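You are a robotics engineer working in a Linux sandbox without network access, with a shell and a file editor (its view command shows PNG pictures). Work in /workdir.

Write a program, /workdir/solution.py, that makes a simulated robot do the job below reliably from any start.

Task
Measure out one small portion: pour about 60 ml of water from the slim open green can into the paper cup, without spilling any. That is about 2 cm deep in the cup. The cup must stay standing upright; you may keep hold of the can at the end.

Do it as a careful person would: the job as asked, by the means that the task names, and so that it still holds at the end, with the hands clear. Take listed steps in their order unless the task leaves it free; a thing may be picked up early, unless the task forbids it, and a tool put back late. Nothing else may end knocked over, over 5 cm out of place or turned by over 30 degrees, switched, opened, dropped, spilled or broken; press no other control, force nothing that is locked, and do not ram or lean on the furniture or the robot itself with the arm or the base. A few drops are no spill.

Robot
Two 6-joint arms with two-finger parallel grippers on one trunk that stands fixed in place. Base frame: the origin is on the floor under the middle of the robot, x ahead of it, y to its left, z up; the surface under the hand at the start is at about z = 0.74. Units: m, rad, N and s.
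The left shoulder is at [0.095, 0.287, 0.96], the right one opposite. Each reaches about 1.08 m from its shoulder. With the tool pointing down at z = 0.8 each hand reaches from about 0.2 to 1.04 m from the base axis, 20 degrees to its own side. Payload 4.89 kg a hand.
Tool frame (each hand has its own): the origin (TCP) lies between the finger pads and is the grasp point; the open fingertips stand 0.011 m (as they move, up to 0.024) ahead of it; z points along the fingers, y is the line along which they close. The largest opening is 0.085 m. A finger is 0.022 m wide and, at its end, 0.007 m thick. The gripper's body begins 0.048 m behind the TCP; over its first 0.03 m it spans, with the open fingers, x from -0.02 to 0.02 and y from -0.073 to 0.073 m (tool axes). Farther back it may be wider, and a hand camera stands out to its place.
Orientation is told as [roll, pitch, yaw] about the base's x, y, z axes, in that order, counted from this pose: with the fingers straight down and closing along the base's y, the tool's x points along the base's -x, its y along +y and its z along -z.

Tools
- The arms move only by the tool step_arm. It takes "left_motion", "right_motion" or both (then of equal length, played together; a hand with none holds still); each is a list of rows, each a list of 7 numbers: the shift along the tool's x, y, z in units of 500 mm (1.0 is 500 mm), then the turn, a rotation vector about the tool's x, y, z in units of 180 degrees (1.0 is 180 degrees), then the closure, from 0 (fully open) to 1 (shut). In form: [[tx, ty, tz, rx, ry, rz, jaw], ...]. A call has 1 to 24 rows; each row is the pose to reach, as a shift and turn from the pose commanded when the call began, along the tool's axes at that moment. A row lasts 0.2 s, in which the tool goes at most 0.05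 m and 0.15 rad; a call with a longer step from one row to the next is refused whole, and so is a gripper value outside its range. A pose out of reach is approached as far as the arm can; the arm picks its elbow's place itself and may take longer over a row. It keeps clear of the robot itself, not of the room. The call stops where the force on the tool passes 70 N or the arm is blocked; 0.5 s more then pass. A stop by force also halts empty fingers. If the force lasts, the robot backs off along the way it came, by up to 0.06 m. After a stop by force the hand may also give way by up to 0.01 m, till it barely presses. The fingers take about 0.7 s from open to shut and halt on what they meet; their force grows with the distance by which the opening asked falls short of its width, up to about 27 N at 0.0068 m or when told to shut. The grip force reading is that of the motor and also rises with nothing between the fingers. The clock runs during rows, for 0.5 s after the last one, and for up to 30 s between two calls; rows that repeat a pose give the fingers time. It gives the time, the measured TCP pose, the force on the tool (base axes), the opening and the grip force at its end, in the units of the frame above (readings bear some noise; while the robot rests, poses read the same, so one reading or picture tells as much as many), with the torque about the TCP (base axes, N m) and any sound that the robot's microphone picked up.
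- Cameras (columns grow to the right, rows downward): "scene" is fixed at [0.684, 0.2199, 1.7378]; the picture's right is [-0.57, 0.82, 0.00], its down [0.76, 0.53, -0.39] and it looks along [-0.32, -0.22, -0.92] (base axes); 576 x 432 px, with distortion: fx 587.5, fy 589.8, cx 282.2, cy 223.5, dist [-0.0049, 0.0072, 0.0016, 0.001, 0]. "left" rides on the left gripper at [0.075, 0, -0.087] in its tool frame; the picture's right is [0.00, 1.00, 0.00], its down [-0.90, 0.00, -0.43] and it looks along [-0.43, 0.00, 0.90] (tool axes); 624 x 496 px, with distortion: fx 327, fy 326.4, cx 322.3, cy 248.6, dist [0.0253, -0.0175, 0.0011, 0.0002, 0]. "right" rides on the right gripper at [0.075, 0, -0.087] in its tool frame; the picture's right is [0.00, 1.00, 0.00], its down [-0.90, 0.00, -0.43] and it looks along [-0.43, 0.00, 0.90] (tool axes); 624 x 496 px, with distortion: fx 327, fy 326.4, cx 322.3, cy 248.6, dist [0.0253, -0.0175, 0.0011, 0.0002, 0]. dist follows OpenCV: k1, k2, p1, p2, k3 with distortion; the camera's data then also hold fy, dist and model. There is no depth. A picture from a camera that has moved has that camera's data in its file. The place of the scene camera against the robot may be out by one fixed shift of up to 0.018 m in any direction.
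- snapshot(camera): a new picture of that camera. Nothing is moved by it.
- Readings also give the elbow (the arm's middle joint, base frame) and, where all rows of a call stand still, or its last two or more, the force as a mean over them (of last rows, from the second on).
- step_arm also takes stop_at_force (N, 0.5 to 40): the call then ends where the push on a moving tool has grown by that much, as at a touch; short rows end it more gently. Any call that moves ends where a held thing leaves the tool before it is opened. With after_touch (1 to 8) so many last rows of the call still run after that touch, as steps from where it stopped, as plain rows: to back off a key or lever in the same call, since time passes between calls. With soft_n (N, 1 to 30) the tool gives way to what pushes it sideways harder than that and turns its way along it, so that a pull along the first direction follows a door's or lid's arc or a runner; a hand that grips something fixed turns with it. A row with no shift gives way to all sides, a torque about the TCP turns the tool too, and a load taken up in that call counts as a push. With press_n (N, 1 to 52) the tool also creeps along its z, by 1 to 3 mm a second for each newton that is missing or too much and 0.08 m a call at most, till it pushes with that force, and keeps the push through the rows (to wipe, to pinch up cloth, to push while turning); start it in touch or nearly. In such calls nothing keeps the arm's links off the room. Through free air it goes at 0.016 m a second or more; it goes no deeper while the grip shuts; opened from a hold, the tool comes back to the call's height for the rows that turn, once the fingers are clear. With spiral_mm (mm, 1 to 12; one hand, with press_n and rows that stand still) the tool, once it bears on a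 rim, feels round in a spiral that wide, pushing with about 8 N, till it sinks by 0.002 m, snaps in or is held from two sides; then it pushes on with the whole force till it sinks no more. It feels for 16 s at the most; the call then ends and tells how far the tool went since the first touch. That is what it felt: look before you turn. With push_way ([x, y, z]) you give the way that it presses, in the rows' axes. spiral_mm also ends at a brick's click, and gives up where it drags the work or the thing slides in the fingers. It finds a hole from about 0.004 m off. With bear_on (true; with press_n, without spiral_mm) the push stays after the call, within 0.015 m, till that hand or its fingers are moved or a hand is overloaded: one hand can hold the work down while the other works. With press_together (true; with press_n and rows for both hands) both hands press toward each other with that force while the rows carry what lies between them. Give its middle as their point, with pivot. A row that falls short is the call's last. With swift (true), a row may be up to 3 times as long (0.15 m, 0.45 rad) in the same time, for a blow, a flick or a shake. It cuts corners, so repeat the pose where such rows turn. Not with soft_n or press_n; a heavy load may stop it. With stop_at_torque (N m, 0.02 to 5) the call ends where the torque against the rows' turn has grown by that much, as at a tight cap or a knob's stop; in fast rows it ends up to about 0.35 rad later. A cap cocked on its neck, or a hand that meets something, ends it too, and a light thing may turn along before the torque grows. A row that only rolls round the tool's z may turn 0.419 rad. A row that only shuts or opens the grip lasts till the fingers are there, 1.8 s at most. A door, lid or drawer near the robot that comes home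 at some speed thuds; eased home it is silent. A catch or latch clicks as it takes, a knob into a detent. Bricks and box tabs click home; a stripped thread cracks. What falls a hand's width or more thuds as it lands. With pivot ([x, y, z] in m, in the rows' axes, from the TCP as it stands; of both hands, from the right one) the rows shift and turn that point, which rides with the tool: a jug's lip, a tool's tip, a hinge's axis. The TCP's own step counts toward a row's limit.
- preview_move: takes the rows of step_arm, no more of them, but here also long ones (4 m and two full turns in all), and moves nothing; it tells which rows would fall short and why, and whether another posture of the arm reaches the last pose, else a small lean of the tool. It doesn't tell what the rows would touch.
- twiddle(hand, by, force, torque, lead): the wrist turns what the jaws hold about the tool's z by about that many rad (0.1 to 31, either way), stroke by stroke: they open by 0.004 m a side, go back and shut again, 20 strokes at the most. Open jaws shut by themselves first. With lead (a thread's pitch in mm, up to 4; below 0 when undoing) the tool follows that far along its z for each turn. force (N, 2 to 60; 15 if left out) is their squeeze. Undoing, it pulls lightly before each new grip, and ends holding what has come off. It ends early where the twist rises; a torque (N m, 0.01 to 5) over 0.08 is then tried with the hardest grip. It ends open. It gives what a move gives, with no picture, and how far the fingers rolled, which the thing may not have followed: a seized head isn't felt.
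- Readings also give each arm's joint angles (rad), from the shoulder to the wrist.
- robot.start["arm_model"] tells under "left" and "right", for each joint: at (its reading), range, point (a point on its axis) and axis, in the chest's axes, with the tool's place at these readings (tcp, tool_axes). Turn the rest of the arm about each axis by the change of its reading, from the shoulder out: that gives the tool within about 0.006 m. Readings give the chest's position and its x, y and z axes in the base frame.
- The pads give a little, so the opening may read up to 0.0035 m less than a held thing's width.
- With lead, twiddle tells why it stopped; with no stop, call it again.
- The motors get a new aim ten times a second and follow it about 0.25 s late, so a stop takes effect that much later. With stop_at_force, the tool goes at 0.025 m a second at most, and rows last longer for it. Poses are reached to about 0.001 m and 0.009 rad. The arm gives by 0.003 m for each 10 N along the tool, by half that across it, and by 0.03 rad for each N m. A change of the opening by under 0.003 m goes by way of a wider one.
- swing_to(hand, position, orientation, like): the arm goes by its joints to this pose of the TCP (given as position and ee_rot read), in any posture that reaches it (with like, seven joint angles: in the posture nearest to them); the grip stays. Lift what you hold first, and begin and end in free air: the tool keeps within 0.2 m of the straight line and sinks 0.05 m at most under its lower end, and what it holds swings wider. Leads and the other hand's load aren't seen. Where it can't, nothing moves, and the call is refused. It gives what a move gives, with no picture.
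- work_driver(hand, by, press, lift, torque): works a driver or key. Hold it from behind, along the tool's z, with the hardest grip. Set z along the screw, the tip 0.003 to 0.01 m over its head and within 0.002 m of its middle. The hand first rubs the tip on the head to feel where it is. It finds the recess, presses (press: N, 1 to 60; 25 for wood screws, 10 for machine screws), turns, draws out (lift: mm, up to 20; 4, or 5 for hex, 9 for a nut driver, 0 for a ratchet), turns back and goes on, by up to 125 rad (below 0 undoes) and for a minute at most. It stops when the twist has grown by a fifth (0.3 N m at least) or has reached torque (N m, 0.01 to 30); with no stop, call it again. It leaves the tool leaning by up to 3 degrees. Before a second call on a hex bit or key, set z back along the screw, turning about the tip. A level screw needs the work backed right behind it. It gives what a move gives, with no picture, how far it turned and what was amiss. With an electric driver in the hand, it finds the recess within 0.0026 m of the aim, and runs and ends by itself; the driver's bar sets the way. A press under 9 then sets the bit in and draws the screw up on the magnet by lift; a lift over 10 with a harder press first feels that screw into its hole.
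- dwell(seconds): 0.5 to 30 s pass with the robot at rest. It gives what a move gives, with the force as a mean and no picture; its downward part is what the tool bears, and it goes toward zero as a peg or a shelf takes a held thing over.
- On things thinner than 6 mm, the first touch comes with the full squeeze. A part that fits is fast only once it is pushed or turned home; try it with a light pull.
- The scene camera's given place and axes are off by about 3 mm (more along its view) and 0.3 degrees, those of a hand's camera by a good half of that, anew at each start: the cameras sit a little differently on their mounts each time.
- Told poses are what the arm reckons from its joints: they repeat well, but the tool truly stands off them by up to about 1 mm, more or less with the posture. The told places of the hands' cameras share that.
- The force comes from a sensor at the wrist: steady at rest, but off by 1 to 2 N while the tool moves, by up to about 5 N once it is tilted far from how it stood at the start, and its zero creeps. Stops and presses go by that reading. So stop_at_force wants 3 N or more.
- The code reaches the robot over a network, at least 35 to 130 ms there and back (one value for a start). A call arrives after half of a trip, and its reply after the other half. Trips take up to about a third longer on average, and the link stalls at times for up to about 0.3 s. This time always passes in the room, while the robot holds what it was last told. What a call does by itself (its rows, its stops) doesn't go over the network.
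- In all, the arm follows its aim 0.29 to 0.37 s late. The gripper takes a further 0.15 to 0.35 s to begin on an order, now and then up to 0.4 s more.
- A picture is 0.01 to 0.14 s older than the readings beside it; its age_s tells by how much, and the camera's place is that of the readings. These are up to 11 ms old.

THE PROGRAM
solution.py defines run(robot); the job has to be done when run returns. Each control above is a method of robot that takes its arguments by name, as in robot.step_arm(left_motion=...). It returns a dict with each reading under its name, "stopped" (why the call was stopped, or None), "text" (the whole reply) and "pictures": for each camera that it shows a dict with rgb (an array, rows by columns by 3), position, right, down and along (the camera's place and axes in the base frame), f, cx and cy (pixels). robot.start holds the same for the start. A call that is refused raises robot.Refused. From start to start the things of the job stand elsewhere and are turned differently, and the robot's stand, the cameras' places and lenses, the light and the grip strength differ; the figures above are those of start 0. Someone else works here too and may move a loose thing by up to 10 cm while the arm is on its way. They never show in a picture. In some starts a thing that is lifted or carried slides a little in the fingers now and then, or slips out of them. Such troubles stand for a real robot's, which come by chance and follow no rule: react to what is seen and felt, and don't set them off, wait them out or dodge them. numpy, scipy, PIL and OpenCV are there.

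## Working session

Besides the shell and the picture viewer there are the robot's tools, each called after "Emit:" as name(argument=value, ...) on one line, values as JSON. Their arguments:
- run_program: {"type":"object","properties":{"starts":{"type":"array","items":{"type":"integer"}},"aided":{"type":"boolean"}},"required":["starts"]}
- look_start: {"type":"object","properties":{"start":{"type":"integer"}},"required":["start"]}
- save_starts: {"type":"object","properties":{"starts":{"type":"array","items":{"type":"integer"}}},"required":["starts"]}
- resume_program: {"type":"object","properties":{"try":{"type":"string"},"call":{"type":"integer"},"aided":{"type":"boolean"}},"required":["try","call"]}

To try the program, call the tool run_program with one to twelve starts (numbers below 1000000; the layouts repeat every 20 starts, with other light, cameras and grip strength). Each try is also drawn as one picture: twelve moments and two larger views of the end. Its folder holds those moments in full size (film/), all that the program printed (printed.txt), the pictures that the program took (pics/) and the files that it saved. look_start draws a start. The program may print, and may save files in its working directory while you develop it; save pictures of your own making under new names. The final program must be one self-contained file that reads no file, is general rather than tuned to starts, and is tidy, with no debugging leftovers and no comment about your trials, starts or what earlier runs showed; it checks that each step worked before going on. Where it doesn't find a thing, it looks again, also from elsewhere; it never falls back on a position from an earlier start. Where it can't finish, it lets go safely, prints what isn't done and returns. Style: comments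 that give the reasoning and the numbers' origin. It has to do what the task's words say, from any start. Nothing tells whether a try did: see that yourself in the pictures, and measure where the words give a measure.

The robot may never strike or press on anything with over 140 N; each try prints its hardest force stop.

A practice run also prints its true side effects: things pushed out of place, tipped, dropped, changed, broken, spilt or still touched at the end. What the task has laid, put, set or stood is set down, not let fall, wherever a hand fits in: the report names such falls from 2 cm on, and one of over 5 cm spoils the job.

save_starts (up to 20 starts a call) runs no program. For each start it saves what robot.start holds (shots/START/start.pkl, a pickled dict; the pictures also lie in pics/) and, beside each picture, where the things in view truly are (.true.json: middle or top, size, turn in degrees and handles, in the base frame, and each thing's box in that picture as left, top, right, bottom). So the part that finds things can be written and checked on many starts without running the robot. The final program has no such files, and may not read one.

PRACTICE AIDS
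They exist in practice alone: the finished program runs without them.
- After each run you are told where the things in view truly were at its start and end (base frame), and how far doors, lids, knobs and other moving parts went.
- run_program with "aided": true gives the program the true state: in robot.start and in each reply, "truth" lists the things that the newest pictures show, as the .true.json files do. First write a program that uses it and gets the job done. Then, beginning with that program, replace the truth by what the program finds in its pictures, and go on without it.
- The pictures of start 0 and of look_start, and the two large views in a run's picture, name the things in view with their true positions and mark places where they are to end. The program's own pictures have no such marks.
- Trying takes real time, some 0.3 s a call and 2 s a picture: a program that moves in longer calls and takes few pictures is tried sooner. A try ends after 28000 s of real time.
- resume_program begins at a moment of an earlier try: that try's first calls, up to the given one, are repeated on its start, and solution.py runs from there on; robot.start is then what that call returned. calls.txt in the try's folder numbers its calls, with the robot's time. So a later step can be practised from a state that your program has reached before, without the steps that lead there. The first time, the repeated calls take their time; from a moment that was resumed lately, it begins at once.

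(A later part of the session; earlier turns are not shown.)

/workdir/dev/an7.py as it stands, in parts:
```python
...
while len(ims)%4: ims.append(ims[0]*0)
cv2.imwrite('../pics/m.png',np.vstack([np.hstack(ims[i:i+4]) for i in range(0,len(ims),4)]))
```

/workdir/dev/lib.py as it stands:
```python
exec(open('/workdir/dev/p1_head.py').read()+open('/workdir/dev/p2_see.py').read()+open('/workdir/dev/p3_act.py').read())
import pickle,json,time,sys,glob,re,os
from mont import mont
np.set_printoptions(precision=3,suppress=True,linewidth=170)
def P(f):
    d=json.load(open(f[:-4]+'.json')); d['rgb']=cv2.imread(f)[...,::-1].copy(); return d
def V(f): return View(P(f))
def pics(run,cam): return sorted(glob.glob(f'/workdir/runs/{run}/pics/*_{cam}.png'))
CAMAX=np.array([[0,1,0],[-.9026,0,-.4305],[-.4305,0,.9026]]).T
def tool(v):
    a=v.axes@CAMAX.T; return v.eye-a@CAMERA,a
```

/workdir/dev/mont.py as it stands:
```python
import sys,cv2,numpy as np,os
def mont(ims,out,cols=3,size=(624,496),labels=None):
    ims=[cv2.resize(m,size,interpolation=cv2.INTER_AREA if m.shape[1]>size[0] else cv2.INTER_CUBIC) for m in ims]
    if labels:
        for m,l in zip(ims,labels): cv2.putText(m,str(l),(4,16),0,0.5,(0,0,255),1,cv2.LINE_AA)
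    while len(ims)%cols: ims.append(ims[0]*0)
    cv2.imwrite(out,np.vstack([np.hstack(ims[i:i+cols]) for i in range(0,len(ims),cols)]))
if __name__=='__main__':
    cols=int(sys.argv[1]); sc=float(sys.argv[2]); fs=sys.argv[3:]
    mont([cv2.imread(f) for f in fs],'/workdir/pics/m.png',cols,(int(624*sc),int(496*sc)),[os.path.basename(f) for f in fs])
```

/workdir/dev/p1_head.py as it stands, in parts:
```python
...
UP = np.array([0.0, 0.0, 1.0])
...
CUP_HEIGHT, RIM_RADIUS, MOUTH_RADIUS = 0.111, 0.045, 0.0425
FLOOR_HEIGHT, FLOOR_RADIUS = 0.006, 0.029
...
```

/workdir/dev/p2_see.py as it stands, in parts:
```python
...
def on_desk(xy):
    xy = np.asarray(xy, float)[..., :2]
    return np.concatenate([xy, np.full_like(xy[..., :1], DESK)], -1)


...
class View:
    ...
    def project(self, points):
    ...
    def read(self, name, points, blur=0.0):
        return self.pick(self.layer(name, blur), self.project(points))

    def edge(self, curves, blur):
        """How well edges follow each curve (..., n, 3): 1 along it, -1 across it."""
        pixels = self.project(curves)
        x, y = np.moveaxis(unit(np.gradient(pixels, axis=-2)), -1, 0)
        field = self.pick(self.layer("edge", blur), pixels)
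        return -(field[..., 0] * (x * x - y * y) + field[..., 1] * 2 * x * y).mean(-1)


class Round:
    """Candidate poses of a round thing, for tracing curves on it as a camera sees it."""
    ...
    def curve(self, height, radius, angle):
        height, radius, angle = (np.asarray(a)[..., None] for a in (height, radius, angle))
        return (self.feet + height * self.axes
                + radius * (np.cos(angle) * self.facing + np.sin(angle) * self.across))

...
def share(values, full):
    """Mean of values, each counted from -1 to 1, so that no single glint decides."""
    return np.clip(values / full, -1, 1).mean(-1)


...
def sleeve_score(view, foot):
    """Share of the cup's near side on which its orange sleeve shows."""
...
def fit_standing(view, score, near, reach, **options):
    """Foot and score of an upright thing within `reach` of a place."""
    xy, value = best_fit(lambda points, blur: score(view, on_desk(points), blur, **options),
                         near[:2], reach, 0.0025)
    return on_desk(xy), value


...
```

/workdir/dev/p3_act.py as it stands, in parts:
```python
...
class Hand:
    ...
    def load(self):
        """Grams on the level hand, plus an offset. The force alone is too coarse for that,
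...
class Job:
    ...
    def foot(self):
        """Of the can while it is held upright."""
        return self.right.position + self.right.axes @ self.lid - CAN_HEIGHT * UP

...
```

Emit:
run_program(starts=[2,16,18,20,28,30,31,35,39])

```text
start 2: the program ran to its end; ended at 154 s after 112 calls; force stops 0; side effects: none; picture: runs/020_start2/film.png
truly, at the start (base frame, m): open slim can middle [0.714, -0.029, 0.817], turned -143.0 degrees; paper cup middle [0.493, 0.14, 0.796], turned -29.0 degrees; back sanitizer bottle pump middle [0.579, 0.42, 0.942], slid to -0.0 (shut 0.0, open 0.013); front sanitizer bottle pump middle [0.55, 0.512, 0.95], slid to -0.0 (shut 0.0, open 0.013); back sanitizer bottle middle [0.582, 0.422, 0.831], turned -160.0 degrees; marker cap middle [0.58, 0.319, 0.75], turned 46.0 degrees; tick key middle [0.632, 0.18, 0.758], slid to 0.0 (shut 0.0, open 0.003); marker middle [0.613, 0.285, 0.749], turned 46.0 degrees; escape key middle [0.644, 0.198, 0.759], slid to 0.0 (shut 0.0, open 0.003); tab key middle [0.625, 0.162, 0.757], slid to 0.0 (shut 0.0, open 0.003); caps key middle [0.616, 0.144, 0.756], slid to 0.0 (shut 0.0, open 0.003); one key middle [0.647, 0.169, 0.758], slid to 0.0 (shut 0.0, open 0.003); control key middle [0.591, 0.116, 0.754], slid to 0.0 (shut 0.0, open 0.003); shift key middle [0.61, 0.126, 0.755], slid to 0.0 (shut 0.0, open 0.003); front sanitizer bottle middle [0.547, 0.509, 0.835], turned 172.0 degrees; letter q key middle [0.645, 0.148, 0.757], slid to 0.0 (shut 0.0, open 0.003)
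truly, at the end (base frame, m): open slim can middle [0.611, -0.006, 0.857], turned -143.0 degrees; paper cup middle [0.493, 0.14, 0.796], turned -29.0 degrees; space key middle [0.689, 0.049, 0.754], slid to 0.0 (shut 0.0, open 0.003); alt key middle [0.63, 0.089, 0.754], slid to 0.0 (shut 0.0, open 0.003); letter c key middle [0.667, 0.087, 0.755], slid to 0.0 (shut 0.0, open 0.003); letter v key middle [0.682, 0.077, 0.755], slid to 0.0 (shut 0.0, open 0.003); function key middle [0.611, 0.102, 0.754], slid to 0.0 (shut 0.0, open 0.003); letter x key middle [0.651, 0.098, 0.755], slid to 0.0 (shut 0.0, open 0.003); letter b key middle [0.698, 0.066, 0.755], slid to 0.0 (shut 0.0, open 0.003); letter z key middle [0.635, 0.109, 0.755], slid to 0.0 (shut 0.0, open 0.003); letter n key middle [0.714, 0.055, 0.755], slid to 0.0 (shut 0.0, open 0.003); letter f key middle [0.685, 0.098, 0.756], slid to 0.0 (shut 0.0, open 0.003); control key middle [0.591, 0.116, 0.754], slid to 0.0 (shut 0.0, open 0.003); letter d key middle [0.669, 0.108, 0.756], slid to 0.0 (shut 0.0, open 0.003); letter g key middle [0.701, 0.087, 0.756], slid to 0.0 (shut 0.0, open 0.003); letter m key middle [0.729, 0.045, 0.755], slid to 0.0 (shut 0.0, open 0.003)
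truly, parts that move: back sanitizer bottle pump slides from 0 (shut) to 13 (open) mm: -0 at the start, -0 to -0 on the way, -0 at the end; front sanitizer bottle pump slides from 0 (shut) to 13 (open) mm: -0 at the start, -0 to -0 on the way, -0 at the end; tick key slides from 0 (shut) to 3 (open) mm: 0 at the start, 0 to 0 on the way, 0 at the end; escape key slides from 0 (shut) to 3 (open) mm: 0 at the start, 0 to 0 on the way, 0 at the end; tab key slides from 0 (shut) to 3 (open) mm: 0 at the start, 0 to 0 on the way, 0 at the end; caps key slides from 0 (shut) to 3 (open) mm: 0 at the start, 0 to 0 on the way, 0 at the end; one key slides from 0 (shut) to 3 (open) mm: 0 at the start, 0 to 0 on the way, 0 at the end; control key slides from 0 (shut) to 3 (open) mm: 0 at the start, 0 to 0 on the way, 0 at the end
Poured about 61 ml, going by the water line.

start 16: the program ran to its end; ended at 195 s after 136 calls; force stops 0; side effects: none; picture: runs/020_start16/film.png
truly, at the start (base frame, m): open slim can middle [0.664, -0.08, 0.817], turned -143.0 degrees; paper cup middle [0.34, 0.028, 0.796], turned -18.0 degrees; back sanitizer bottle pump middle [0.529, 0.37, 0.942], slid to -0.0 (shut 0.0, open 0.013); chair left armrest middle [0.495, -0.454, 0.752], slid to 0.065 (shut 0.0, open 0.07); front sanitizer bottle pump middle [0.5, 0.461, 0.95], slid to -0.0 (shut 0.0, open 0.013); mouse pad middle [0.845, -0.344, 0.741], turned -71.0 degrees; left mouse button middle [0.881, -0.265, 0.773], slid to 0.0 (shut 0.0, open 0.001); back sanitizer bottle middle [0.533, 0.371, 0.831], turned -160.0 degrees; memory stick middle [0.817, -0.172, 0.744], turned -123.0 degrees; mouse wheel middle [0.893, -0.264, 0.768], turned to -0.0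 degrees (shut 0.0, open 360.0); computer mouse middle [0.89, -0.293, 0.76], turned -5.0 degrees; right mouse button middle [0.904, -0.267, 0.773], slid to 0.0 (shut 0.0, open 0.001); escape key middle [0.594, 0.148, 0.759], slid to 0.0 (shut 0.0, open 0.003); tick key middle [0.582, 0.13, 0.758], slid to 0.0 (shut 0.0, open 0.003); second control key middle [0.757, -0.081, 0.754], slid to 0.0 (shut 0.0, open 0.003); left key middle [0.779, -0.097, 0.754], slid to 0.0 (shut 0.0, open 0.003)
truly, at the end (base frame, m): open slim can middle [0.459, -0.122, 0.857], turned -148.0 degrees; paper cup middle [0.34, 0.028, 0.796], turned -18.0 degrees; alt key middle [0.58, 0.039, 0.754], slid to 0.0 (shut 0.0, open 0.003); function key middle [0.561, 0.052, 0.754], slid to 0.0 (shut 0.0, open 0.003); back sanitizer bottle pump middle [0.529, 0.37, 0.942], slid to -0.0 (shut 0.0, open 0.013); control key middle [0.541, 0.066, 0.754], slid to 0.0 (shut 0.0, open 0.003); space key middle [0.639, -0.001, 0.754], slid to 0.0 (shut 0.0, open 0.003); letter z key middle [0.585, 0.059, 0.755], slid to 0.0 (shut 0.0, open 0.003); letter x key middle [0.601, 0.048, 0.755], slid to 0.0 (shut 0.0, open 0.003); shift key middle [0.56, 0.076, 0.755], slid to 0.0 (shut 0.0, open 0.003); letter c key middle [0.617, 0.037, 0.755], slid to 0.0 (shut 0.0, open 0.003); letter v key middle [0.632, 0.026, 0.755], slid to 0.0 (shut 0.0, open 0.003); letter b key middle [0.648, 0.016, 0.755], slid to 0.0 (shut 0.0, open 0.003); letter a key middle [0.588, 0.08, 0.756], slid to 0.0 (shut 0.0, open 0.003); letter s key middle [0.604, 0.069, 0.756], slid to 0.0 (shut 0.0, open 0.003); letter n key middle [0.664, 0.005, 0.755], slid to 0.0 (shut 0.0, open 0.003)
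truly, parts that move: back sanitizer bottle pump slides from 0 (shut) to 13 (open) mm: -0 at the start, -0 to -0 on the way, -0 at the end; chair left armrest slides from 0 (shut) to 70 (open) mm: 65 at the start, 65 to 65 on the way, 65 at the end; front sanitizer bottle pump slides from 0 (shut) to 13 (open) mm: -0 at the start, -0 to -0 on the way, -0 at the end; left mouse button slides from 0 (shut) to 1 (open) mm: 0 at the start, 0 to 0 on the way, 0 at the end; mouse wheel turns from 0 (shut) to 360 (open) degrees: -0 at the start, -0 to -0 on the way, -0 at the end; right mouse button slides from 0 (shut) to 1 (open) mm: 0 at the start, 0 to 0 on the way, 0 at the end; escape key slides from 0 (shut) to 3 (open) mm: 0 at the start, 0 to 0 on the way, 0 at the end; tick key slides from 0 (shut) to 3 (open) mm: 0 at the start, 0 to 0 on the way, 0 at the end
Poured about 61 ml, going by the water line.

start 18: the program ran to its end; ended at 3 s after 4 calls; force stops 0; side effects: none; picture: runs/020_start18/film.png
truly, at the start (base frame, m): open slim can middle [0.664, -0.079, 0.817], turned -143.0 degrees; paper cup middle [0.397, 0.212, 0.796], turned -146.0 degrees; back sanitizer bottle pump middle [0.529, 0.37, 0.942], slid to -0.0 (shut 0.0, open 0.013); front sanitizer bottle pump middle [0.5, 0.462, 0.95], slid to -0.0 (shut 0.0, open 0.013); back sanitizer bottle middle [0.532, 0.372, 0.831], turned -160.0 degrees; front sanitizer bottle middle [0.497, 0.459, 0.835], turned 172.0 degrees; space key middle [0.639, -0.001, 0.754], slid to 0.0 (shut 0.0, open 0.003); alt key middle [0.58, 0.039, 0.754], slid to 0.0 (shut 0.0, open 0.003); letter b key middle [0.648, 0.016, 0.755], slid to 0.0 (shut 0.0, open 0.003); letter v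 key middle [0.632, 0.027, 0.755], slid to 0.0 (shut 0.0, open 0.003); letter n key middle [0.664, 0.005, 0.755], slid to 0.0 (shut 0.0, open 0.003); letter c key middle [0.617, 0.037, 0.755], slid to 0.0 (shut 0.0, open 0.003); second alt key middle [0.698, -0.041, 0.754], slid to 0.0 (shut 0.0, open 0.003); function key middle [0.561, 0.052, 0.754], slid to 0.0 (shut 0.0, open 0.003); letter m key middle [0.679, -0.005, 0.755], slid to 0.0 (shut 0.0, open 0.003); letter x key middle [0.601, 0.048, 0.755], slid to 0.0 (shut 0.0, open 0.003)
truly, at the end (base frame, m): open slim can middle [0.664, -0.079, 0.817], turned -143.0 degrees; paper cup middle [0.397, 0.212, 0.796], turned -146.0 degrees; front sanitizer bottle pump middle [0.5, 0.462, 0.95], slid to -0.0 (shut 0.0, open 0.013); back sanitizer bottle pump middle [0.529, 0.37, 0.942], slid to -0.0 (shut 0.0, open 0.013); front sanitizer bottle middle [0.497, 0.459, 0.835], turned 172.0 degrees; back sanitizer bottle middle [0.532, 0.372, 0.831], turned -160.0 degrees; space key middle [0.639, -0.001, 0.754], slid to 0.0 (shut 0.0, open 0.003); alt key middle [0.58, 0.039, 0.754], slid to 0.0 (shut 0.0, open 0.003); letter b key middle [0.648, 0.016, 0.755], slid to 0.0 (shut 0.0, open 0.003); letter v key middle [0.632, 0.027, 0.755], slid to 0.0 (shut 0.0, open 0.003); letter n key middle [0.664, 0.005, 0.755], slid to 0.0 (shut 0.0, open 0.003); letter c key middle [0.617, 0.037, 0.755], slid to 0.0 (shut 0.0, open 0.003); second alt key middle [0.698, -0.041, 0.754], slid to 0.0 (shut 0.0, open 0.003); function key middle [0.561, 0.052, 0.754], slid to 0.0 (shut 0.0, open 0.003); letter m key middle [0.679, -0.005, 0.755], slid to 0.0 (shut 0.0, open 0.003); letter x key middle [0.601, 0.048, 0.755], slid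 to 0.0 (shut 0.0, open 0.003)
truly, parts that move: back sanitizer bottle pump slides from 0 (shut) to 13 (open) mm: -0 at the start, -0 to -0 on the way, -0 at the end; front sanitizer bottle pump slides from 0 (shut) to 13 (open) mm: -0 at the start, -0 to -0 on the way, -0 at the end; space key slides from 0 (shut) to 3 (open) mm: 0 at the start, 0 to 0 on the way, 0 at the end; alt key slides from 0 (shut) to 3 (open) mm: 0 at the start, 0 to 0 on the way, 0 at the end; letter b key slides from 0 (shut) to 3 (open) mm: 0 at the start, 0 to 0 on the way, 0 at the end; letter v key slides from 0 (shut) to 3 (open) mm: 0 at the start, 0 to 0 on the way, 0 at the end; letter n key slides from 0 (shut) to 3 (open) mm: 0 at the start, 0 to 0 on the way, 0 at the end; letter c key slides from 0 (shut) to 3 (open) mm: 0 at the start, 0 to 0 on the way, 0 at the end
Not done: about 0 of 60 ml are poured, and it found no way there; nothing moved.

start 20: the program ran to its end; ended at 174 s after 123 calls; force stops 0; side effects: none; picture: runs/020_start20/film.png
truly, at the start (base frame, m): open slim can middle [0.664, -0.029, 0.817], turned -143.0 degrees; paper cup middle [0.428, 0.154, 0.796], turned 125.0 degrees; back sanitizer bottle pump middle [0.529, 0.42, 0.942], slid to -0.0 (shut 0.0, open 0.013); front sanitizer bottle pump middle [0.5, 0.512, 0.95], slid to -0.0 (shut 0.0, open 0.013); back sanitizer bottle middle [0.532, 0.422, 0.831], turned -160.0 degrees; escape key middle [0.594, 0.198, 0.759], slid to 0.0 (shut 0.0, open 0.003); marker cap middle [0.53, 0.319, 0.75], turned 46.0 degrees; tick key middle [0.582, 0.18, 0.758], slid to 0.0 (shut 0.0, open 0.003); marker middle [0.563, 0.285, 0.749], turned 46.0 degrees; tab key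 middle [0.575, 0.162, 0.757], slid to 0.0 (shut 0.0, open 0.003); one key middle [0.597, 0.169, 0.758], slid to 0.0 (shut 0.0, open 0.003); caps key middle [0.566, 0.144, 0.756], slid to 0.0 (shut 0.0, open 0.003); front sanitizer bottle middle [0.497, 0.509, 0.835], turned 172.0 degrees; function one key middle [0.626, 0.177, 0.759], slid to 0.0 (shut 0.0, open 0.003); letter q key middle [0.595, 0.148, 0.757], slid to 0.0 (shut 0.0, open 0.003); two key middle [0.613, 0.158, 0.758], slid to 0.0 (shut 0.0, open 0.003)
truly, at the end (base frame, m): open slim can middle [0.544, 0.004, 0.857], turned -149.0 degrees; paper cup middle [0.428, 0.154, 0.796], turned 125.0 degrees; alt key middle [0.58, 0.089, 0.754], slid to 0.0 (shut 0.0, open 0.003); function key middle [0.561, 0.102, 0.754], slid to 0.0 (shut 0.0, open 0.003); space key middle [0.639, 0.049, 0.754], slid to 0.0 (shut 0.0, open 0.003); letter x key middle [0.601, 0.098, 0.755], slid to 0.0 (shut 0.0, open 0.003); letter c key middle [0.617, 0.087, 0.755], slid to 0.0 (shut 0.0, open 0.003); letter z key middle [0.585, 0.109, 0.755], slid to 0.0 (shut 0.0, open 0.003); control key middle [0.541, 0.116, 0.754], slid to 0.0 (shut 0.0, open 0.003); letter v key middle [0.632, 0.077, 0.755], slid to 0.0 (shut 0.0, open 0.003); letter b key middle [0.648, 0.066, 0.755], slid to 0.0 (shut 0.0, open 0.003); shift key middle [0.56, 0.126, 0.755], slid to 0.0 (shut 0.0, open 0.003); letter d key middle [0.619, 0.108, 0.756], slid to 0.0 (shut 0.0, open 0.003); letter s key middle [0.604, 0.119, 0.756], slid to 0.0 (shut 0.0, open 0.003); letter f key middle [0.635, 0.098, 0.756], slid to 0.0 (shut 0.0, open 0.003); letter n key middle [0.664, 0.055, 0.755], slid to 0.0 (shut 0.0, open 0.003)
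truly, parts that move: back sanitizer bottle pump slides from 0 (shut) to 13 (open) mm: -0 at the start, -0 to -0 on the way, -0 at the end; front sanitizer bottle pump slides from 0 (shut) to 13 (open) mm: -0 at the start, -0 to -0 on the way, -0 at the end; escape key slides from 0 (shut) to 3 (open) mm: 0 at the start, 0 to 0 on the way, 0 at the end; tick key slides from 0 (shut) to 3 (open) mm: 0 at the start, 0 to 0 on the way, 0 at the end; tab key slides from 0 (shut) to 3 (open) mm: 0 at the start, 0 to 0 on the way, 0 at the end; one key slides from 0 (shut) to 3 (open) mm: 0 at the start, 0 to 0 on the way, 0 at the end; caps key slides from 0 (shut) to 3 (open) mm: 0 at the start, 0 to 0 on the way, 0 at the end; function one key slides from 0 (shut) to 3 (open) mm: 0 at the start, 0 to 0 on the way, 0 at the end
Poured about 60 ml, going by the water line.

start 28: the program ran to its end; ended at 162 s after 121 calls; force stops 0; side effects: none; picture: runs/020_start28/film.png
truly, at the start (base frame, m): open slim can middle [0.664, -0.08, 0.817], turned -143.0 degrees; paper cup middle [0.262, 0.083, 0.796], turned -120.0 degrees; back sanitizer bottle pump middle [0.529, 0.37, 0.942], slid to -0.0 (shut 0.0, open 0.013); front sanitizer bottle pump middle [0.5, 0.461, 0.95], slid to -0.0 (shut 0.0, open 0.013); back sanitizer bottle middle [0.533, 0.371, 0.831], turned -160.0 degrees; front sanitizer bottle middle [0.497, 0.459, 0.835], turned 172.0 degrees; marker cap middle [0.53, 0.269, 0.75], turned 46.0 degrees; marker middle [0.564, 0.235, 0.749], turned 46.0 degrees; chair left armrest middle [0.495, -0.454, 0.752], slid to 0.065 (shut 0.0, open 0.07); space key middle [0.639, -0.001, 0.754], slid to 0.0 (shut 0.0, open 0.003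); escape key middle [0.594, 0.148, 0.759], slid to 0.0 (shut 0.0, open 0.003); second alt key middle [0.698, -0.041, 0.754], slid to 0.0 (shut 0.0, open 0.003); tick key middle [0.582, 0.13, 0.758], slid to 0.0 (shut 0.0, open 0.003); system key middle [0.718, -0.055, 0.754], slid to 0.0 (shut 0.0, open 0.003); alt key middle [0.58, 0.039, 0.754], slid to 0.0 (shut 0.0, open 0.003); letter n key middle [0.664, 0.005, 0.755], slid to 0.0 (shut 0.0, open 0.003)
truly, at the end (base frame, m): open slim can middle [0.438, 0.006, 0.856], turned -120.0 degrees; paper cup middle [0.262, 0.083, 0.796], turned -120.0 degrees; control key middle [0.541, 0.066, 0.754], slid to 0.0 (shut 0.0, open 0.003); function key middle [0.561, 0.052, 0.754], slid to 0.0 (shut 0.0, open 0.003); shift key middle [0.56, 0.076, 0.755], slid to 0.0 (shut 0.0, open 0.003); alt key middle [0.58, 0.039, 0.754], slid to 0.0 (shut 0.0, open 0.003); caps key middle [0.566, 0.094, 0.756], slid to 0.0 (shut 0.0, open 0.003); letter z key middle [0.585, 0.059, 0.755], slid to 0.0 (shut 0.0, open 0.003); letter a key middle [0.588, 0.08, 0.756], slid to 0.0 (shut 0.0, open 0.003); letter x key middle [0.601, 0.048, 0.755], slid to 0.0 (shut 0.0, open 0.003); tab key middle [0.575, 0.111, 0.757], slid to 0.0 (shut 0.0, open 0.003); letter s key middle [0.604, 0.069, 0.756], slid to 0.0 (shut 0.0, open 0.003); letter q key middle [0.595, 0.098, 0.757], slid to 0.0 (shut 0.0, open 0.003); letter c key middle [0.617, 0.037, 0.755], slid to 0.0 (shut 0.0, open 0.003); tick key middle [0.582, 0.13, 0.758], slid to 0.0 (shut 0.0, open 0.003); letter d key middle [0.619, 0.058, 0.756], slid to 0.0 (shut 0.0, open 0.003)
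truly, parts that move: back sanitizer bottle pump slides from 0 (shut) to 13 (open) mm: -0 at the start, -0 to -0 on the way, -0 at the end; front sanitizer bottle pump slides from 0 (shut) to 13 (open) mm: -0 at the start, -0 to -0 on the way, -0 at the end; chair left armrest slides from 0 (shut) to 70 (open) mm: 65 at the start, 65 to 65 on the way, 65 at the end; space key slides from 0 (shut) to 3 (open) mm: 0 at the start, 0 to 0 on the way, 0 at the end; escape key slides from 0 (shut) to 3 (open) mm: 0 at the start, 0 to 0 on the way, 0 at the end; second alt key slides from 0 (shut) to 3 (open) mm: 0 at the start, 0 to 0 on the way, 0 at the end; tick key slides from 0 (shut) to 3 (open) mm: 0 at the start, 0 to 0 on the way, 0 at the end; system key slides from 0 (shut) to 3 (open) mm: 0 at the start, 0 to 0 on the way, 0 at the end
Poured about 62 ml, going by the water line.

start 30: the program ran to its end; ended at 178 s after 137 calls; force stops 0; side effects: none; picture: runs/020_start30/film.png
truly, at the start (base frame, m): open slim can middle [0.664, -0.13, 0.817], turned -143.0 degrees; paper cup middle [0.293, 0.008, 0.796], turned 50.0 degrees; back sanitizer bottle pump middle [0.529, 0.32, 0.942], slid to -0.0 (shut 0.0, open 0.013); front sanitizer bottle pump middle [0.5, 0.411, 0.95], slid to -0.0 (shut 0.0, open 0.013); back sanitizer bottle middle [0.533, 0.321, 0.831], turned -160.0 degrees; tick key middle [0.582, 0.08, 0.758], slid to 0.0 (shut 0.0, open 0.003); tab key middle [0.575, 0.061, 0.757], slid to 0.0 (shut 0.0, open 0.003); caps key middle [0.566, 0.044, 0.756], slid to 0.0 (shut 0.0, open 0.003); control key middle [0.541, 0.016, 0.754], slid to 0.0 (shut 0.0, open 0.003); escape key middle [0.594, 0.098,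 0.759], slid to 0.0 (shut 0.0, open 0.003); shift key middle [0.56, 0.026, 0.755], slid to 0.0 (shut 0.0, open 0.003); one key middle [0.598, 0.069, 0.758], slid to 0.0 (shut 0.0, open 0.003); letter q key middle [0.595, 0.048, 0.757], slid to 0.0 (shut 0.0, open 0.003); letter a key middle [0.588, 0.03, 0.756], slid to 0.0 (shut 0.0, open 0.003); function key middle [0.561, 0.002, 0.754], slid to 0.0 (shut 0.0, open 0.003); two key middle [0.613, 0.058, 0.758], slid to 0.0 (shut 0.0, open 0.003)
truly, at the end (base frame, m): open slim can middle [0.444, -0.109, 0.857], turned -136.0 degrees; paper cup middle [0.293, 0.008, 0.796], turned 50.0 degrees; control key middle [0.541, 0.016, 0.754], slid to 0.0 (shut 0.0, open 0.003); function key middle [0.561, 0.002, 0.754], slid to 0.0 (shut 0.0, open 0.003); alt key middle [0.58, -0.011, 0.754], slid to 0.0 (shut 0.0, open 0.003); shift key middle [0.56, 0.026, 0.755], slid to 0.0 (shut 0.0, open 0.003); front sanitizer bottle pump middle [0.5, 0.411, 0.95], slid to -0.0 (shut 0.0, open 0.013); letter z key middle [0.585, 0.009, 0.755], slid to 0.0 (shut 0.0, open 0.003); letter x key middle [0.601, -0.002, 0.755], slid to 0.0 (shut 0.0, open 0.003); caps key middle [0.566, 0.044, 0.756], slid to 0.0 (shut 0.0, open 0.003); letter c key middle [0.617, -0.013, 0.755], slid to 0.0 (shut 0.0, open 0.003); letter a key middle [0.588, 0.03, 0.756], slid to 0.0 (shut 0.0, open 0.003); letter s key middle [0.604, 0.019, 0.756], slid to 0.0 (shut 0.0, open 0.003); space key middle [0.639, -0.051, 0.754], slid to 0.0 (shut 0.0, open 0.003); letter v key middle [0.632, -0.024, 0.755], slid to 0.0 (shut 0.0, open 0.003); letter d key middle [0.619, 0.008, 0.756], slid to 0.0 (shut 0.0, open 0.003)
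truly, parts that move: back sanitizer bottle pump slides from 0 (shut) to 13 (open) mm: -0 at the start, -0 to -0 on the way, -0 at the end; front sanitizer bottle pump slides from 0 (shut) to 13 (open) mm: -0 at the start, -0 to -0 on the way, -0 at the end; tick key slides from 0 (shut) to 3 (open) mm: 0 at the start, 0 to 0 on the way, 0 at the end; tab key slides from 0 (shut) to 3 (open) mm: 0 at the start, 0 to 0 on the way, 0 at the end; caps key slides from 0 (shut) to 3 (open) mm: 0 at the start, 0 to 0 on the way, 0 at the end; control key slides from 0 (shut) to 3 (open) mm: 0 at the start, 0 to 0 on the way, 0 at the end; escape key slides from 0 (shut) to 3 (open) mm: 0 at the start, 0 to 0 on the way, 0 at the end; shift key slides from 0 (shut) to 3 (open) mm: 0 at the start, 0 to 0 on the way, 0 at the end
The cup has moved; looking for it again.
The cup has moved; looking for it again.
Poured about 60 ml, going by the water line.

start 31: the program ran to its end; ended at 165 s after 125 calls; force stops 0; side effects: none; picture: runs/020_start31/film.png
truly, at the start (base frame, m): open slim can middle [0.714, -0.13, 0.817], turned -143.0 degrees; paper cup middle [0.383, 0.118, 0.796], turned -175.0 degrees; back sanitizer bottle pump middle [0.579, 0.32, 0.942], slid to -0.0 (shut 0.0, open 0.013); front sanitizer bottle pump middle [0.55, 0.411, 0.95], slid to -0.0 (shut 0.0, open 0.013); back sanitizer bottle middle [0.583, 0.321, 0.831], turned -160.0 degrees; front sanitizer bottle middle [0.547, 0.409, 0.835], turned 172.0 degrees; marker cap middle [0.58, 0.219, 0.75], turned 46.0 degrees
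truly, at the end (base frame, m): open slim can middle [0.5, -0.03, 0.858], turned -149.0 degrees; paper cup middle [0.383, 0.118, 0.796], turned -175.0 degrees; control key middle [0.591, 0.016, 0.754], slid to 0.0 (shut 0.0, open 0.003); function key middle [0.611, 0.002, 0.754], slid to 0.0 (shut 0.0, open 0.003); shift key middle [0.61, 0.026, 0.755], slid to 0.0 (shut 0.0, open 0.003); alt key middle [0.63, -0.011, 0.754], slid to 0.0 (shut 0.0, open 0.003); caps key middle [0.616, 0.044, 0.756], slid to 0.0 (shut 0.0, open 0.003); letter z key middle [0.635, 0.008, 0.755], slid to 0.0 (shut 0.0, open 0.003); letter a key middle [0.638, 0.03, 0.756], slid to 0.0 (shut 0.0, open 0.003); tab key middle [0.625, 0.061, 0.757], slid to 0.0 (shut 0.0, open 0.003); letter x key middle [0.651, -0.002, 0.755], slid to 0.0 (shut 0.0, open 0.003); letter s key middle [0.654, 0.019, 0.756], slid to 0.0 (shut 0.0, open 0.003); letter q key middle [0.645, 0.048, 0.757], slid to 0.0 (shut 0.0, open 0.003); letter c key middle [0.667, -0.013, 0.755], slid to 0.0 (shut 0.0, open 0.003); tick key middle [0.632, 0.08, 0.758], slid to 0.0 (shut 0.0, open 0.003); letter w key middle [0.66, 0.037, 0.757], slid to 0.0 (shut 0.0, open 0.003)
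truly, parts that move: back sanitizer bottle pump slides from 0 (shut) to 13 (open) mm: -0 at the start, -0 to -0 on the way, -0 at the end; front sanitizer bottle pump slides from 0 (shut) to 13 (open) mm: -0 at the start, -0 to -0 on the way, -0 at the end; alt key slides from 0 (shut) to 3 (open) mm: 0 at the start, 0 to 0 on the way, 0 at the end; function key slides from 0 (shut) to 3 (open) mm: 0 at the start, 0 to 0 on the way, 0 at the end; space key slides from 0 (shut) to 3 (open) mm: 0 at the start, 0 to 0 on the way, 0 at the end; control key slides from 0 (shut) to 3 (open) mm: 0 at the start, 0 to 0 on the way, 0 at the end; letter c key slides from 0 (shut) to 3 (open) mm: 0 at the start, 0 to 0 on the way, 0 at the end; letter x key slides from 0 (shut) to 3 (open) mm: 0 at the start, 0 to 0 on the way, 0 at the end
Poured about 59 ml, going by the water line.

start 35: the program ran to its end; ended at 181 s after 131 calls; force stops 0; side effects: none; picture: runs/020_start35/film.png
truly, at the start (base frame, m): open slim can middle [0.664, -0.13, 0.817], turned -143.0 degrees; paper cup middle [0.382, 0.179, 0.796], turned -170.0 degrees; back sanitizer bottle pump middle [0.529, 0.32, 0.942], slid to -0.0 (shut 0.0, open 0.013); front sanitizer bottle pump middle [0.5, 0.411, 0.95], slid to -0.0 (shut 0.0, open 0.013); back sanitizer bottle middle [0.533, 0.321, 0.831], turned -160.0 degrees; front sanitizer bottle middle [0.497, 0.409, 0.835], turned 172.0 degrees; marker cap middle [0.53, 0.219, 0.75], turned 46.0 degrees; marker middle [0.564, 0.185, 0.749], turned 46.0 degrees; acrylic pen tray middle [0.748, 0.344, 0.764], turned -157.0 degrees; escape key middle [0.594, 0.098, 0.759], slid to 0.0 (shut 0.0, open 0.003); plastic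 fork middle [0.636, 0.138, 0.744], turned 138.0 degrees; tick key middle [0.582, 0.08, 0.758], slid to 0.0 (shut 0.0, open 0.003); function one key middle [0.626, 0.076, 0.759], slid to 0.0 (shut 0.0, open 0.003); one key middle [0.598, 0.069, 0.758], slid to 0.0 (shut 0.0, open 0.003); tab key middle [0.575, 0.061, 0.757], slid to 0.0 (shut 0.0, open 0.003); function two key middle [0.641, 0.066, 0.759], slid to 0.0 (shut 0.0, open 0.003)
truly, at the end (base frame, m): open slim can middle [0.489, 0.022, 0.858], turned -152.0 degrees; paper cup middle [0.382, 0.179, 0.796], turned -170.0 degrees; control key middle [0.541, 0.016, 0.754], slid to 0.0 (shut 0.0, open 0.003); shift key middle [0.56, 0.026, 0.755], slid to 0.0 (shut 0.0, open 0.003); function key middle [0.561, 0.002, 0.754], slid to 0.0 (shut 0.0, open 0.003); caps key middle [0.566, 0.044, 0.756], slid to 0.0 (shut 0.0, open 0.003); tab key middle [0.575, 0.061, 0.757], slid to 0.0 (shut 0.0, open 0.003); letter z key middle [0.585, 0.009, 0.755], slid to 0.0 (shut 0.0, open 0.003); letter a key middle [0.588, 0.03, 0.756], slid to 0.0 (shut 0.0, open 0.003); alt key middle [0.58, -0.011, 0.754], slid to 0.0 (shut 0.0, open 0.003); tick key middle [0.582, 0.08, 0.758], slid to 0.0 (shut 0.0, open 0.003); letter q key middle [0.595, 0.048, 0.757], slid to 0.0 (shut 0.0, open 0.003); letter s key middle [0.604, 0.019, 0.756], slid to 0.0 (shut 0.0, open 0.003); letter x key middle [0.601, -0.002, 0.755], slid to 0.0 (shut 0.0, open 0.003); one key middle [0.598, 0.069, 0.758], slid to 0.0 (shut 0.0, open 0.003); letter w key middle [0.61, 0.037, 0.757], slid to 0.0 (shut 0.0, open 0.003)
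truly, parts that move: back sanitizer bottle pump slides from 0 (shut) to 13 (open) mm: -0 at the start, -0 to -0 on the way, -0 at the end; front sanitizer bottle pump slides from 0 (shut) to 13 (open) mm: -0 at the start, -0 to -0 on the way, -0 at the end; escape key slides from 0 (shut) to 3 (open) mm: 0 at the start, 0 to 0 on the way, 0 at the end; tick key slides from 0 (shut) to 3 (open) mm: 0 at the start, 0 to 0 on the way, 0 at the end; function one key slides from 0 (shut) to 3 (open) mm: 0 at the start, 0 to 0 on the way, 0 at the end; one key slides from 0 (shut) to 3 (open) mm: 0 at the start, 0 to 0 on the way, 0 at the end; tab key slides from 0 (shut) to 3 (open) mm: 0 at the start, 0 to 0 on the way, 0 at the end; function two key slides from 0 (shut) to 3 (open) mm: 0 at the start, 0 to 0 on the way, 0 at the end
Poured about 67 ml, going by the water line.

start 39: the program ran to its end; ended at 169 s after 122 calls; force stops 0; side effects: none; picture: runs/020_start39/film.png
truly, at the start (base frame, m): open slim can middle [0.714, -0.03, 0.817], turned -143.0 degrees; paper cup middle [0.392, 0.318, 0.796], turned 157.0 degrees; back sanitizer bottle pump middle [0.579, 0.42, 0.942], slid to -0.0 (shut 0.0, open 0.013); front sanitizer bottle pump middle [0.55, 0.511, 0.95], slid to -0.0 (shut 0.0, open 0.013); back sanitizer bottle middle [0.583, 0.421, 0.831], turned -160.0 degrees; front sanitizer bottle middle [0.547, 0.509, 0.835], turned 172.0 degrees; marker cap middle [0.58, 0.319, 0.75], turned 46.0 degrees; marker middle [0.614, 0.285, 0.749], turned 46.0 degrees; escape key middle [0.644, 0.198, 0.759], slid to 0.0 (shut 0.0, open 0.003); tick key middle [0.632, 0.18, 0.758], slid to 0.0 (shut 0.0, open 0.003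); tab key middle [0.625, 0.161, 0.757], slid to 0.0 (shut 0.0, open 0.003); caps key middle [0.616, 0.144, 0.756], slid to 0.0 (shut 0.0, open 0.003); one key middle [0.648, 0.169, 0.758], slid to 0.0 (shut 0.0, open 0.003); control key middle [0.591, 0.116, 0.754], slid to 0.0 (shut 0.0, open 0.003); shift key middle [0.61, 0.126, 0.755], slid to 0.0 (shut 0.0, open 0.003); letter q key middle [0.645, 0.148, 0.757], slid to 0.0 (shut 0.0, open 0.003)
truly, at the end (base frame, m): open slim can middle [0.506, 0.168, 0.858], turned -149.0 degrees; paper cup middle [0.392, 0.318, 0.796], turned 157.0 degrees; control key middle [0.591, 0.116, 0.754], slid to 0.0 (shut 0.0, open 0.003); caps key middle [0.616, 0.144, 0.756], slid to 0.0 (shut 0.0, open 0.003); shift key middle [0.61, 0.126, 0.755], slid to 0.0 (shut 0.0, open 0.003); tab key middle [0.625, 0.161, 0.757], slid to 0.0 (shut 0.0, open 0.003); tick key middle [0.632, 0.18, 0.758], slid to 0.0 (shut 0.0, open 0.003); function key middle [0.611, 0.102, 0.754], slid to 0.0 (shut 0.0, open 0.003); letter a key middle [0.638, 0.13, 0.756], slid to 0.0 (shut 0.0, open 0.003); escape key middle [0.644, 0.198, 0.759], slid to 0.0 (shut 0.0, open 0.003); letter q key middle [0.645, 0.148, 0.757], slid to 0.0 (shut 0.0, open 0.003); one key middle [0.648, 0.169, 0.758], slid to 0.0 (shut 0.0, open 0.003); letter z key middle [0.635, 0.108, 0.755], slid to 0.0 (shut 0.0, open 0.003); alt key middle [0.63, 0.089, 0.754], slid to 0.0 (shut 0.0, open 0.003); two key middle [0.663, 0.158, 0.758], slid to 0.0 (shut 0.0, open 0.003); letter s key middle [0.654, 0.119, 0.756], slid to 0.0 (shut 0.0, open 0.003)
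truly, parts that move: back sanitizer bottle pump slides from 0 (shut) to 13 (open) mm: -0 at the start, -0 to -0 on the way, -0 at the end; front sanitizer bottle pump slides from 0 (shut) to 13 (open) mm: -0 at the start, -0 to -0 on the way, -0 at the end; escape key slides from 0 (shut) to 3 (open) mm: 0 at the start, 0 to 0 on the way, 0 at the end; tick key slides from 0 (shut) to 3 (open) mm: 0 at the start, 0 to 0 on the way, 0 at the end; tab key slides from 0 (shut) to 3 (open) mm: 0 at the start, 0 to 0 on the way, 0 at the end; caps key slides from 0 (shut) to 3 (open) mm: 0 at the start, 0 to 0 on the way, 0 at the end; one key slides from 0 (shut) to 3 (open) mm: 0 at the start, 0 to 0 on the way, 0 at the end; control key slides from 0 (shut) to 3 (open) mm: 0 at the start, 0 to 0 on the way, 0 at the end
Poured about 62 ml, going by the water line.
```

```bash
cd /workdir/dev && python3 summ.py 020; cat ../runs/020*/printed.txt
```

```text
020_start2 can 0.46 0.57 0.70 0.64 cup 0.70 0.67 hole ['135 0.68'] held ['74/-14'] floor ['-1.7'] prev 0 head ['38'] norim 0
    water 118.1 -> 118.6 10?(5) 20?(3) 13(4) 32(6) 33(6) 44(7) 44(7) 52(7) 55(5) 57(6) 62(7) 61(8) tilt 83.66
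020_start16 can 0.45 0.57 0.66 0.63 cup 0.79 0.68 hole ['134 0.71'] held ['76/-8'] floor ['-0.7'] prev 0 head ['38'] norim 0
    water 104.8 -> 117.1 10?(3) 15(5) 22(7) 23(7) 37(7) 42(7) 43(7) 48(8) 52(7) 51(8) 51(8) 51(8) 50(8) 58(8) 58(7) 58(8) 62(7) 61(9) tilt 84.75
020_start18 can - - - - cup - - hole [] held [] floor [] prev 0 head [] norim 0
020_start20 can 0.48 0.61 0.69 0.65 cup 0.71 0.66 hole ['135 0.70'] held ['74/-11'] floor ['-0.7'] prev 0 head ['38'] norim 0
    water 112.6 -> 114.9 10?(2) 20?(4) 21(6) 38(6) 42(6) 45(6) 49(6) 51(7) 54(7) 56(7) 58(7) 58(7) 61(7) 60(8) tilt 84.36
020_start28 can 0.44 0.55 0.71 0.59 cup 0.73 0.59 hole ['135 0.66'] held ['76/-7'] floor ['-0.5'] prev 0 head ['66'] norim 0
    water 103.5 -> 116.4 10?(3) 20(4) 22(4) 28(5) 39(7) 38(8) 45(7) 44(7) 52(7) 51(7) 57(7) 62(7) 62(8) tilt 84.02
020_start30 can 0.48 0.57 0.67 0.64 cup 0.52 0.52 hole ['134 0.68'] held ['74/-9'] floor ['-0.2'] prev 0 head ['56', '52', '52'] norim 0
    water 97.3 -> 112.6 10?(3) 27(6) 28(6) 45(7) 46(7) 53(7) 54(6) 54(6) 58(6) 61(6) 60(7) tilt 83.95
020_start31 can 0.45 0.58 0.69 0.63 cup 0.71 0.66 hole ['134 0.66'] held ['73/-10'] floor ['-1.2'] prev 0 head ['38'] norim 0
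    water 113.9 -> 110.0 10?(0) 20?(4) 21(7) 23(5) 36(6) 45(7) 45(7) 52(7) 52(7) 58(7) 58(7) 59(7) 59(7) tilt 84.71
020_start35 can 0.45 0.63 0.67 0.66 cup 0.72 0.68 hole ['134 0.68'] held ['74/-12'] floor ['-0.5'] prev 0 head ['34'] norim 0
    water 104.5 -> 110.9 10?(4) 19(7) 20(6) 22(5) 33(5) 45(7) 45(7) 52(7) 52(7) 52(7) 57(7) 58(7) 58(7) 66(7) 67(7) tilt 85.15
020_start39 can 0.44 0.56 0.68 0.62 cup 0.78 0.67 hole ['134 0.64'] held ['74/-9'] floor ['-1.2'] prev 0 head ['38'] norim 0
    water 99.8 -> 110.1 10?(6) 18(6) 27(8) 30(9) 30(9) 38(9) 38(9) 51(8) 57(8) 58(8) 61(8) 62(8) tilt 84.59
Poured about 61 ml, going by the water line.
Not done: about 0 of 60 ml are poured, and it found no way there; nothing moved.
Poured about 61 ml, going by the water line.
Poured about 60 ml, going by the water line.
Poured about 62 ml, going by the water line.
The cup has moved; looking for it again.
The cup has moved; looking for it again.
Poured about 60 ml, going by the water line.
Poured about 59 ml, going by the water line.
Poured about 67 ml, going by the water line.
Poured about 62 ml, going by the water line.
```

```bash
cd /workdir/dev && python3 - <<'E'
from lib import *
for s in range(40):
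    d=pickle.load(open(f'../shots/{s}/start.pkl','rb'))
    if s<20 or s==38: print(s,np.array(d['right_position']),np.array(d['right_joint angles']),np.array(d['left_position']),np.array(d['chest position']))
E
cat ../runs/020_start18/calls.txt; grep -E "cup" ../runs/020_start30/log.txt | head -30; ls ../runs/020_start30/pics/*left.png | head -20
```

```text
0 [ 0.459 -0.12   1.178] [ 0.372 -0.023  0.     1.504  1.484  1.573  0.374] [0.609 0.425 1.135] [-0.    0.    0.96]
1 [ 0.529 -0.184  1.12 ] [0.208 0.037 0.    1.59  1.628 1.569 0.209] [0.524 0.355 1.188] [-0.    0.    0.96]
2 [ 0.533 -0.172  1.159] [0.229 0.061 0.    1.466 1.527 1.571 0.229] [0.504 0.245 1.121] [0.   0.   0.96]
3 [ 0.497 -0.259  1.183] [ 0.063 -0.101  0.     1.564  1.463  1.571  0.063] [0.539 0.155 1.153] [0.   0.   0.96]
4 [ 0.587 -0.268  1.164] [0.035 0.098 0.    1.415 1.511 1.571 0.035] [0.494 0.265 1.138] [-0.   -0.    0.96]
5 [ 0.535 -0.166  1.18 ] [0.241 0.075 0.    1.398 1.473 1.571 0.241] [0.506 0.24  1.177] [ 0.   -0.    0.96]
6 [ 0.542 -0.141  1.143] [0.281 0.115 0.    1.447 1.562 1.571 0.281] [0.491 0.27  1.141] [0.   0.   0.96]
7 [ 0.541 -0.147  1.103] [0.271 0.11  0.    1.559 1.669 1.571 0.272] [0.496 0.261 1.142] [0.   0.   0.96]
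8 [ 0.57  -0.178  1.107] [0.204 0.136 0.    1.515 1.651 1.571 0.204] [0.518 0.214 1.183] [0.   0.   0.96]
9 [ 0.507 -0.237  1.101] [ 0.106 -0.061  0.     1.738  1.679  1.571  0.106] [0.531 0.181 1.093] [0.   0.   0.96]
10 [ 0.588 -0.381  1.169] [-0.182  0.051  0.     1.452  1.504  1.573 -0.182] [0.588 0.137 1.085] [-0.   -0.    0.96]
11 [ 0.532 -0.174  1.185] [0.227 0.063 0.    1.398 1.461 1.571 0.227] [0.613 0.275 1.093] [-0.   -0.    0.96]
12 [ 0.548 -0.119  1.106] [0.318 0.157 0.    1.494 1.651 1.571 0.318] [0.569 0.364 1.179] [ 0.   -0.    0.96]
13 [ 0.663 -0.309  1.093] [-0.037  0.258  0.     1.403  1.662  1.571 -0.037] [0.521 0.3   1.151] [-0.    0.    0.96]
14 [ 0.47  -0.065  1.16 ] [0.466 0.08  0.    1.442 1.522 1.571 0.466] [0.505 0.354 1.112] [-0.   -0.    0.96]
15 [ 0.527 -0.189  1.129] [0.197 0.028 0.    1.576 1.604 1.569 0.197] [0.584 0.245 1.14 ] [ 0.   -0.    0.96]
16 [ 0.607 -0.325  1.086] [-0.07   0.12   0.     1.587  1.709  1.571 -0.07 ] [0.534 0.171 1.19 ] [-0.   -0.    0.96]
17 [ 0.573 -0.309  1.129] [-0.044  0.038  0.     1.569  1.606  1.571 -0.044] [0.502 0.251 1.109] [0.   0.   0.96]
18 [ 0.549 -0.113  1.11 ] [0.325 0.166 0.    1.473 1.641 1.571 0.326] [0.465 0.313 1.145] [-0.   -0.    0.96]
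19 [ 0.462 -0.107  1.165] [0.394 0.    0.    1.517 1.517 1.571 0.394] [0.584 0.371 1.127] [0.   0.   0.96]
38 [ 0.534 -0.171  1.179] [0.23  0.066 0.    1.41  1.477 1.571 0.232] [0.554 0.328 1.113] [0.   0.   0.96]
1 1.5 s step_arm
2 2.3 s step_arm
3 3.2 s step_arm
   6.4 #3 likely cup_score [array([0.285 , 0.0065])]
  12.7 #8 watch_cup cup_score [0.2941 0.0088] d [9.1 2.3] score 0.60
  40.6 #33 check_cup cup_score [0.2941 0.0088] d [0. 0.] score 0.52
  46.8 #40 watch_cup cup_score [0.2933 0.0085] d [-0.9 -0.3] score 0.52
  50.2 #44 watch_cup cup_score [0.2944 0.0089] d [0.2 0.1] score 0.64
  50.2 #45 check_cup cup_score [0.2941 0.0086] d [-0.2 -0.3] score 0.52
  57.4 #52 watch_cup cup_score [0.294  0.0085] d [-0.4 -0.4] score 0.60
  57.4 #53 check_cup cup_score [0.2943 0.0088] d [0.3 0.3] score 0.64
  59.3 #56 check_cup cup_score [0.2938 0.0085] d [-0.2  0. ] score 0.55
  61.4 #59 check_cup cup_score [0.2944 0.0091] d [0.4 0.6] score 0.73
  63.8 #62 check_cup cup_score [0.2944 0.0089] d [0.4 0.4] score 0.68
  65.9 #65 check_cup cup_score [0.2943 0.0088] d [0.2 0.3] score 0.61
  68.2 #68 check_cup cup_score [0.2941 0.0089] d [0.1 0.4] score 0.60
  72.4 #71 check_cup cup_score [0.2943 0.0085] d [0.2 0. ] score 0.65
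  78.4 #74 check_cup cup_score [0.2943 0.0085] d [0.2 0. ] score 0.67
  81.5 #77 check_cup cup_score [0.294  0.0089] d [0.  0.4] score 0.75
  90.4 #83 check_cup cup_score [0.294  0.0089] d [0.  0.4] score 0.62
  94.5 #87 check_cup cup_score [0.294  0.0089] d [0.  0.4] score 0.67
  98.3 #91 check_cup cup_score [0.294  0.0089] d [0.  0.4] score 0.68
 102.4 #95 check_cup cup_score [0.294  0.0089] d [0.  0.4] score 0.68
 106.5 #99 check_cup cup_score [0.294  0.0089] d [0.  0.4] score 0.68
 110.5 #103 check_cup cup_score [0.2943 0.0091] d [0.2 0.6] score 0.64
 117.4 #107 check_cup cup_score [0.294  0.0089] d [0.  0.4] score 0.66
 122.2 #109 check_cup cup_score [0.2938 0.0089] d [-0.2  0.4] score 0.61
 129.3 #113 check_cup cup_score [0.294  0.0091] d [0.  0.6] score 0.69
 134.1 #115 check_cup cup_score [0.294  0.0089] d [0.  0.4] score 0.68
 140.9 #119 check_cup cup_score [0.294  0.0091] d [0.  0.6] score 0.70
 145.7 #121 check_cup cup_score [0.294  0.0091] d [0.  0.6] score 0.70
 152.2 #125 check_cup cup_score [0.294  0.0091] d [0.  0.6] score 0.68
 158.8 #129 check_cup cup_score [0.294  0.0091] d [0.  0.6] score 0.70
../runs/020_start30/pics/000_left.png
../runs/020_start30/pics/010_left.png
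../runs/020_start30/pics/040_left.png
../runs/020_start30/pics/048_left.png
../runs/020_start30/pics/053_left.png
../runs/020_start30/pics/054_left.png
../runs/020_start30/pics/062_left.png
../runs/020_start30/pics/063_left.png
../runs/020_start30/pics/066_left.png
../runs/020_start30/pics/070_left.png
../runs/020_start30/pics/073_left.png
../runs/020_start30/pics/076_left.png
../runs/020_start30/pics/080_left.png
../runs/020_start30/pics/084_left.png
../runs/020_start30/pics/088_left.png
../runs/020_start30/pics/091_left.png
../runs/020_start30/pics/098_left.png
../runs/020_start30/pics/103_left.png
../runs/020_start30/pics/108_left.png
../runs/020_start30/pics/112_left.png
```

```bash
cd /workdir/dev && cat > t_cup.py <<'E'
from lib import *
def parts(view,foot):
    cup=Round(view,foot[None])
    light=lambda radius,angles: view.read("light", cup.curve(CUP_HEIGHT, radius, angles))
    rim = view.edge(cup.curve(CUP_HEIGHT, RIM_RADIUS, cup.FULL), 0)
    ridge = light(0.044, cup.NEAR) - np.maximum(light(0.041, cup.NEAR), light(0.047, cup.NEAR))
    inside = light(MOUTH_RADIUS, cup.FULL)
    deep = view.read("light", cup.curve(0.02, FLOOR_RADIUS, np.pi + cup.NEAR))
    shade = share(np.median(inside, axis=-1, keepdims=True) - deep, 0.25)
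    return np.r_[rim,share(ridge,.3),shade,share(inside+.5,.3)]
if __name__=='__main__':
  ims=[]
  for n in (10,40,48,53,54,70):
    v=V(f'../runs/020_start30/pics/{n:03d}_left.png'); foot,s=fit_standing(v,cup_score,on_desk([.294,.0088]),.005,close=True)
    print(n,'%.2f'%s,parts(v,foot),sleeve_score(v,foot))
    c=v.project(foot+.08*UP).astype(int); ims.append(cv2.resize(v.picture['rgb'][max(c[1]-110,0):c[1]+110,c[0]-110:c[0]+110,::-1],(440,440)))
  cv2.imwrite('../pics/m.png',np.vstack([np.hstack(ims[:3]),np.hstack(ims[3:])]))
E
python3 t_cup.py
```

```text
10 0.60 [0.34  0.565 1.    1.   ] 1.0
40 0.52 [0.214 0.463 1.    0.999] 1.0
48 0.52 [0.207 0.48  1.    1.   ] 0.9285714285714286
53 0.64 [0.412 0.624 1.    1.   ] 1.0
54 0.52 [0.214 0.46  1.    1.   ] 1.0
70 0.73 [0.549 0.754 1.    1.   ] 1.0
```

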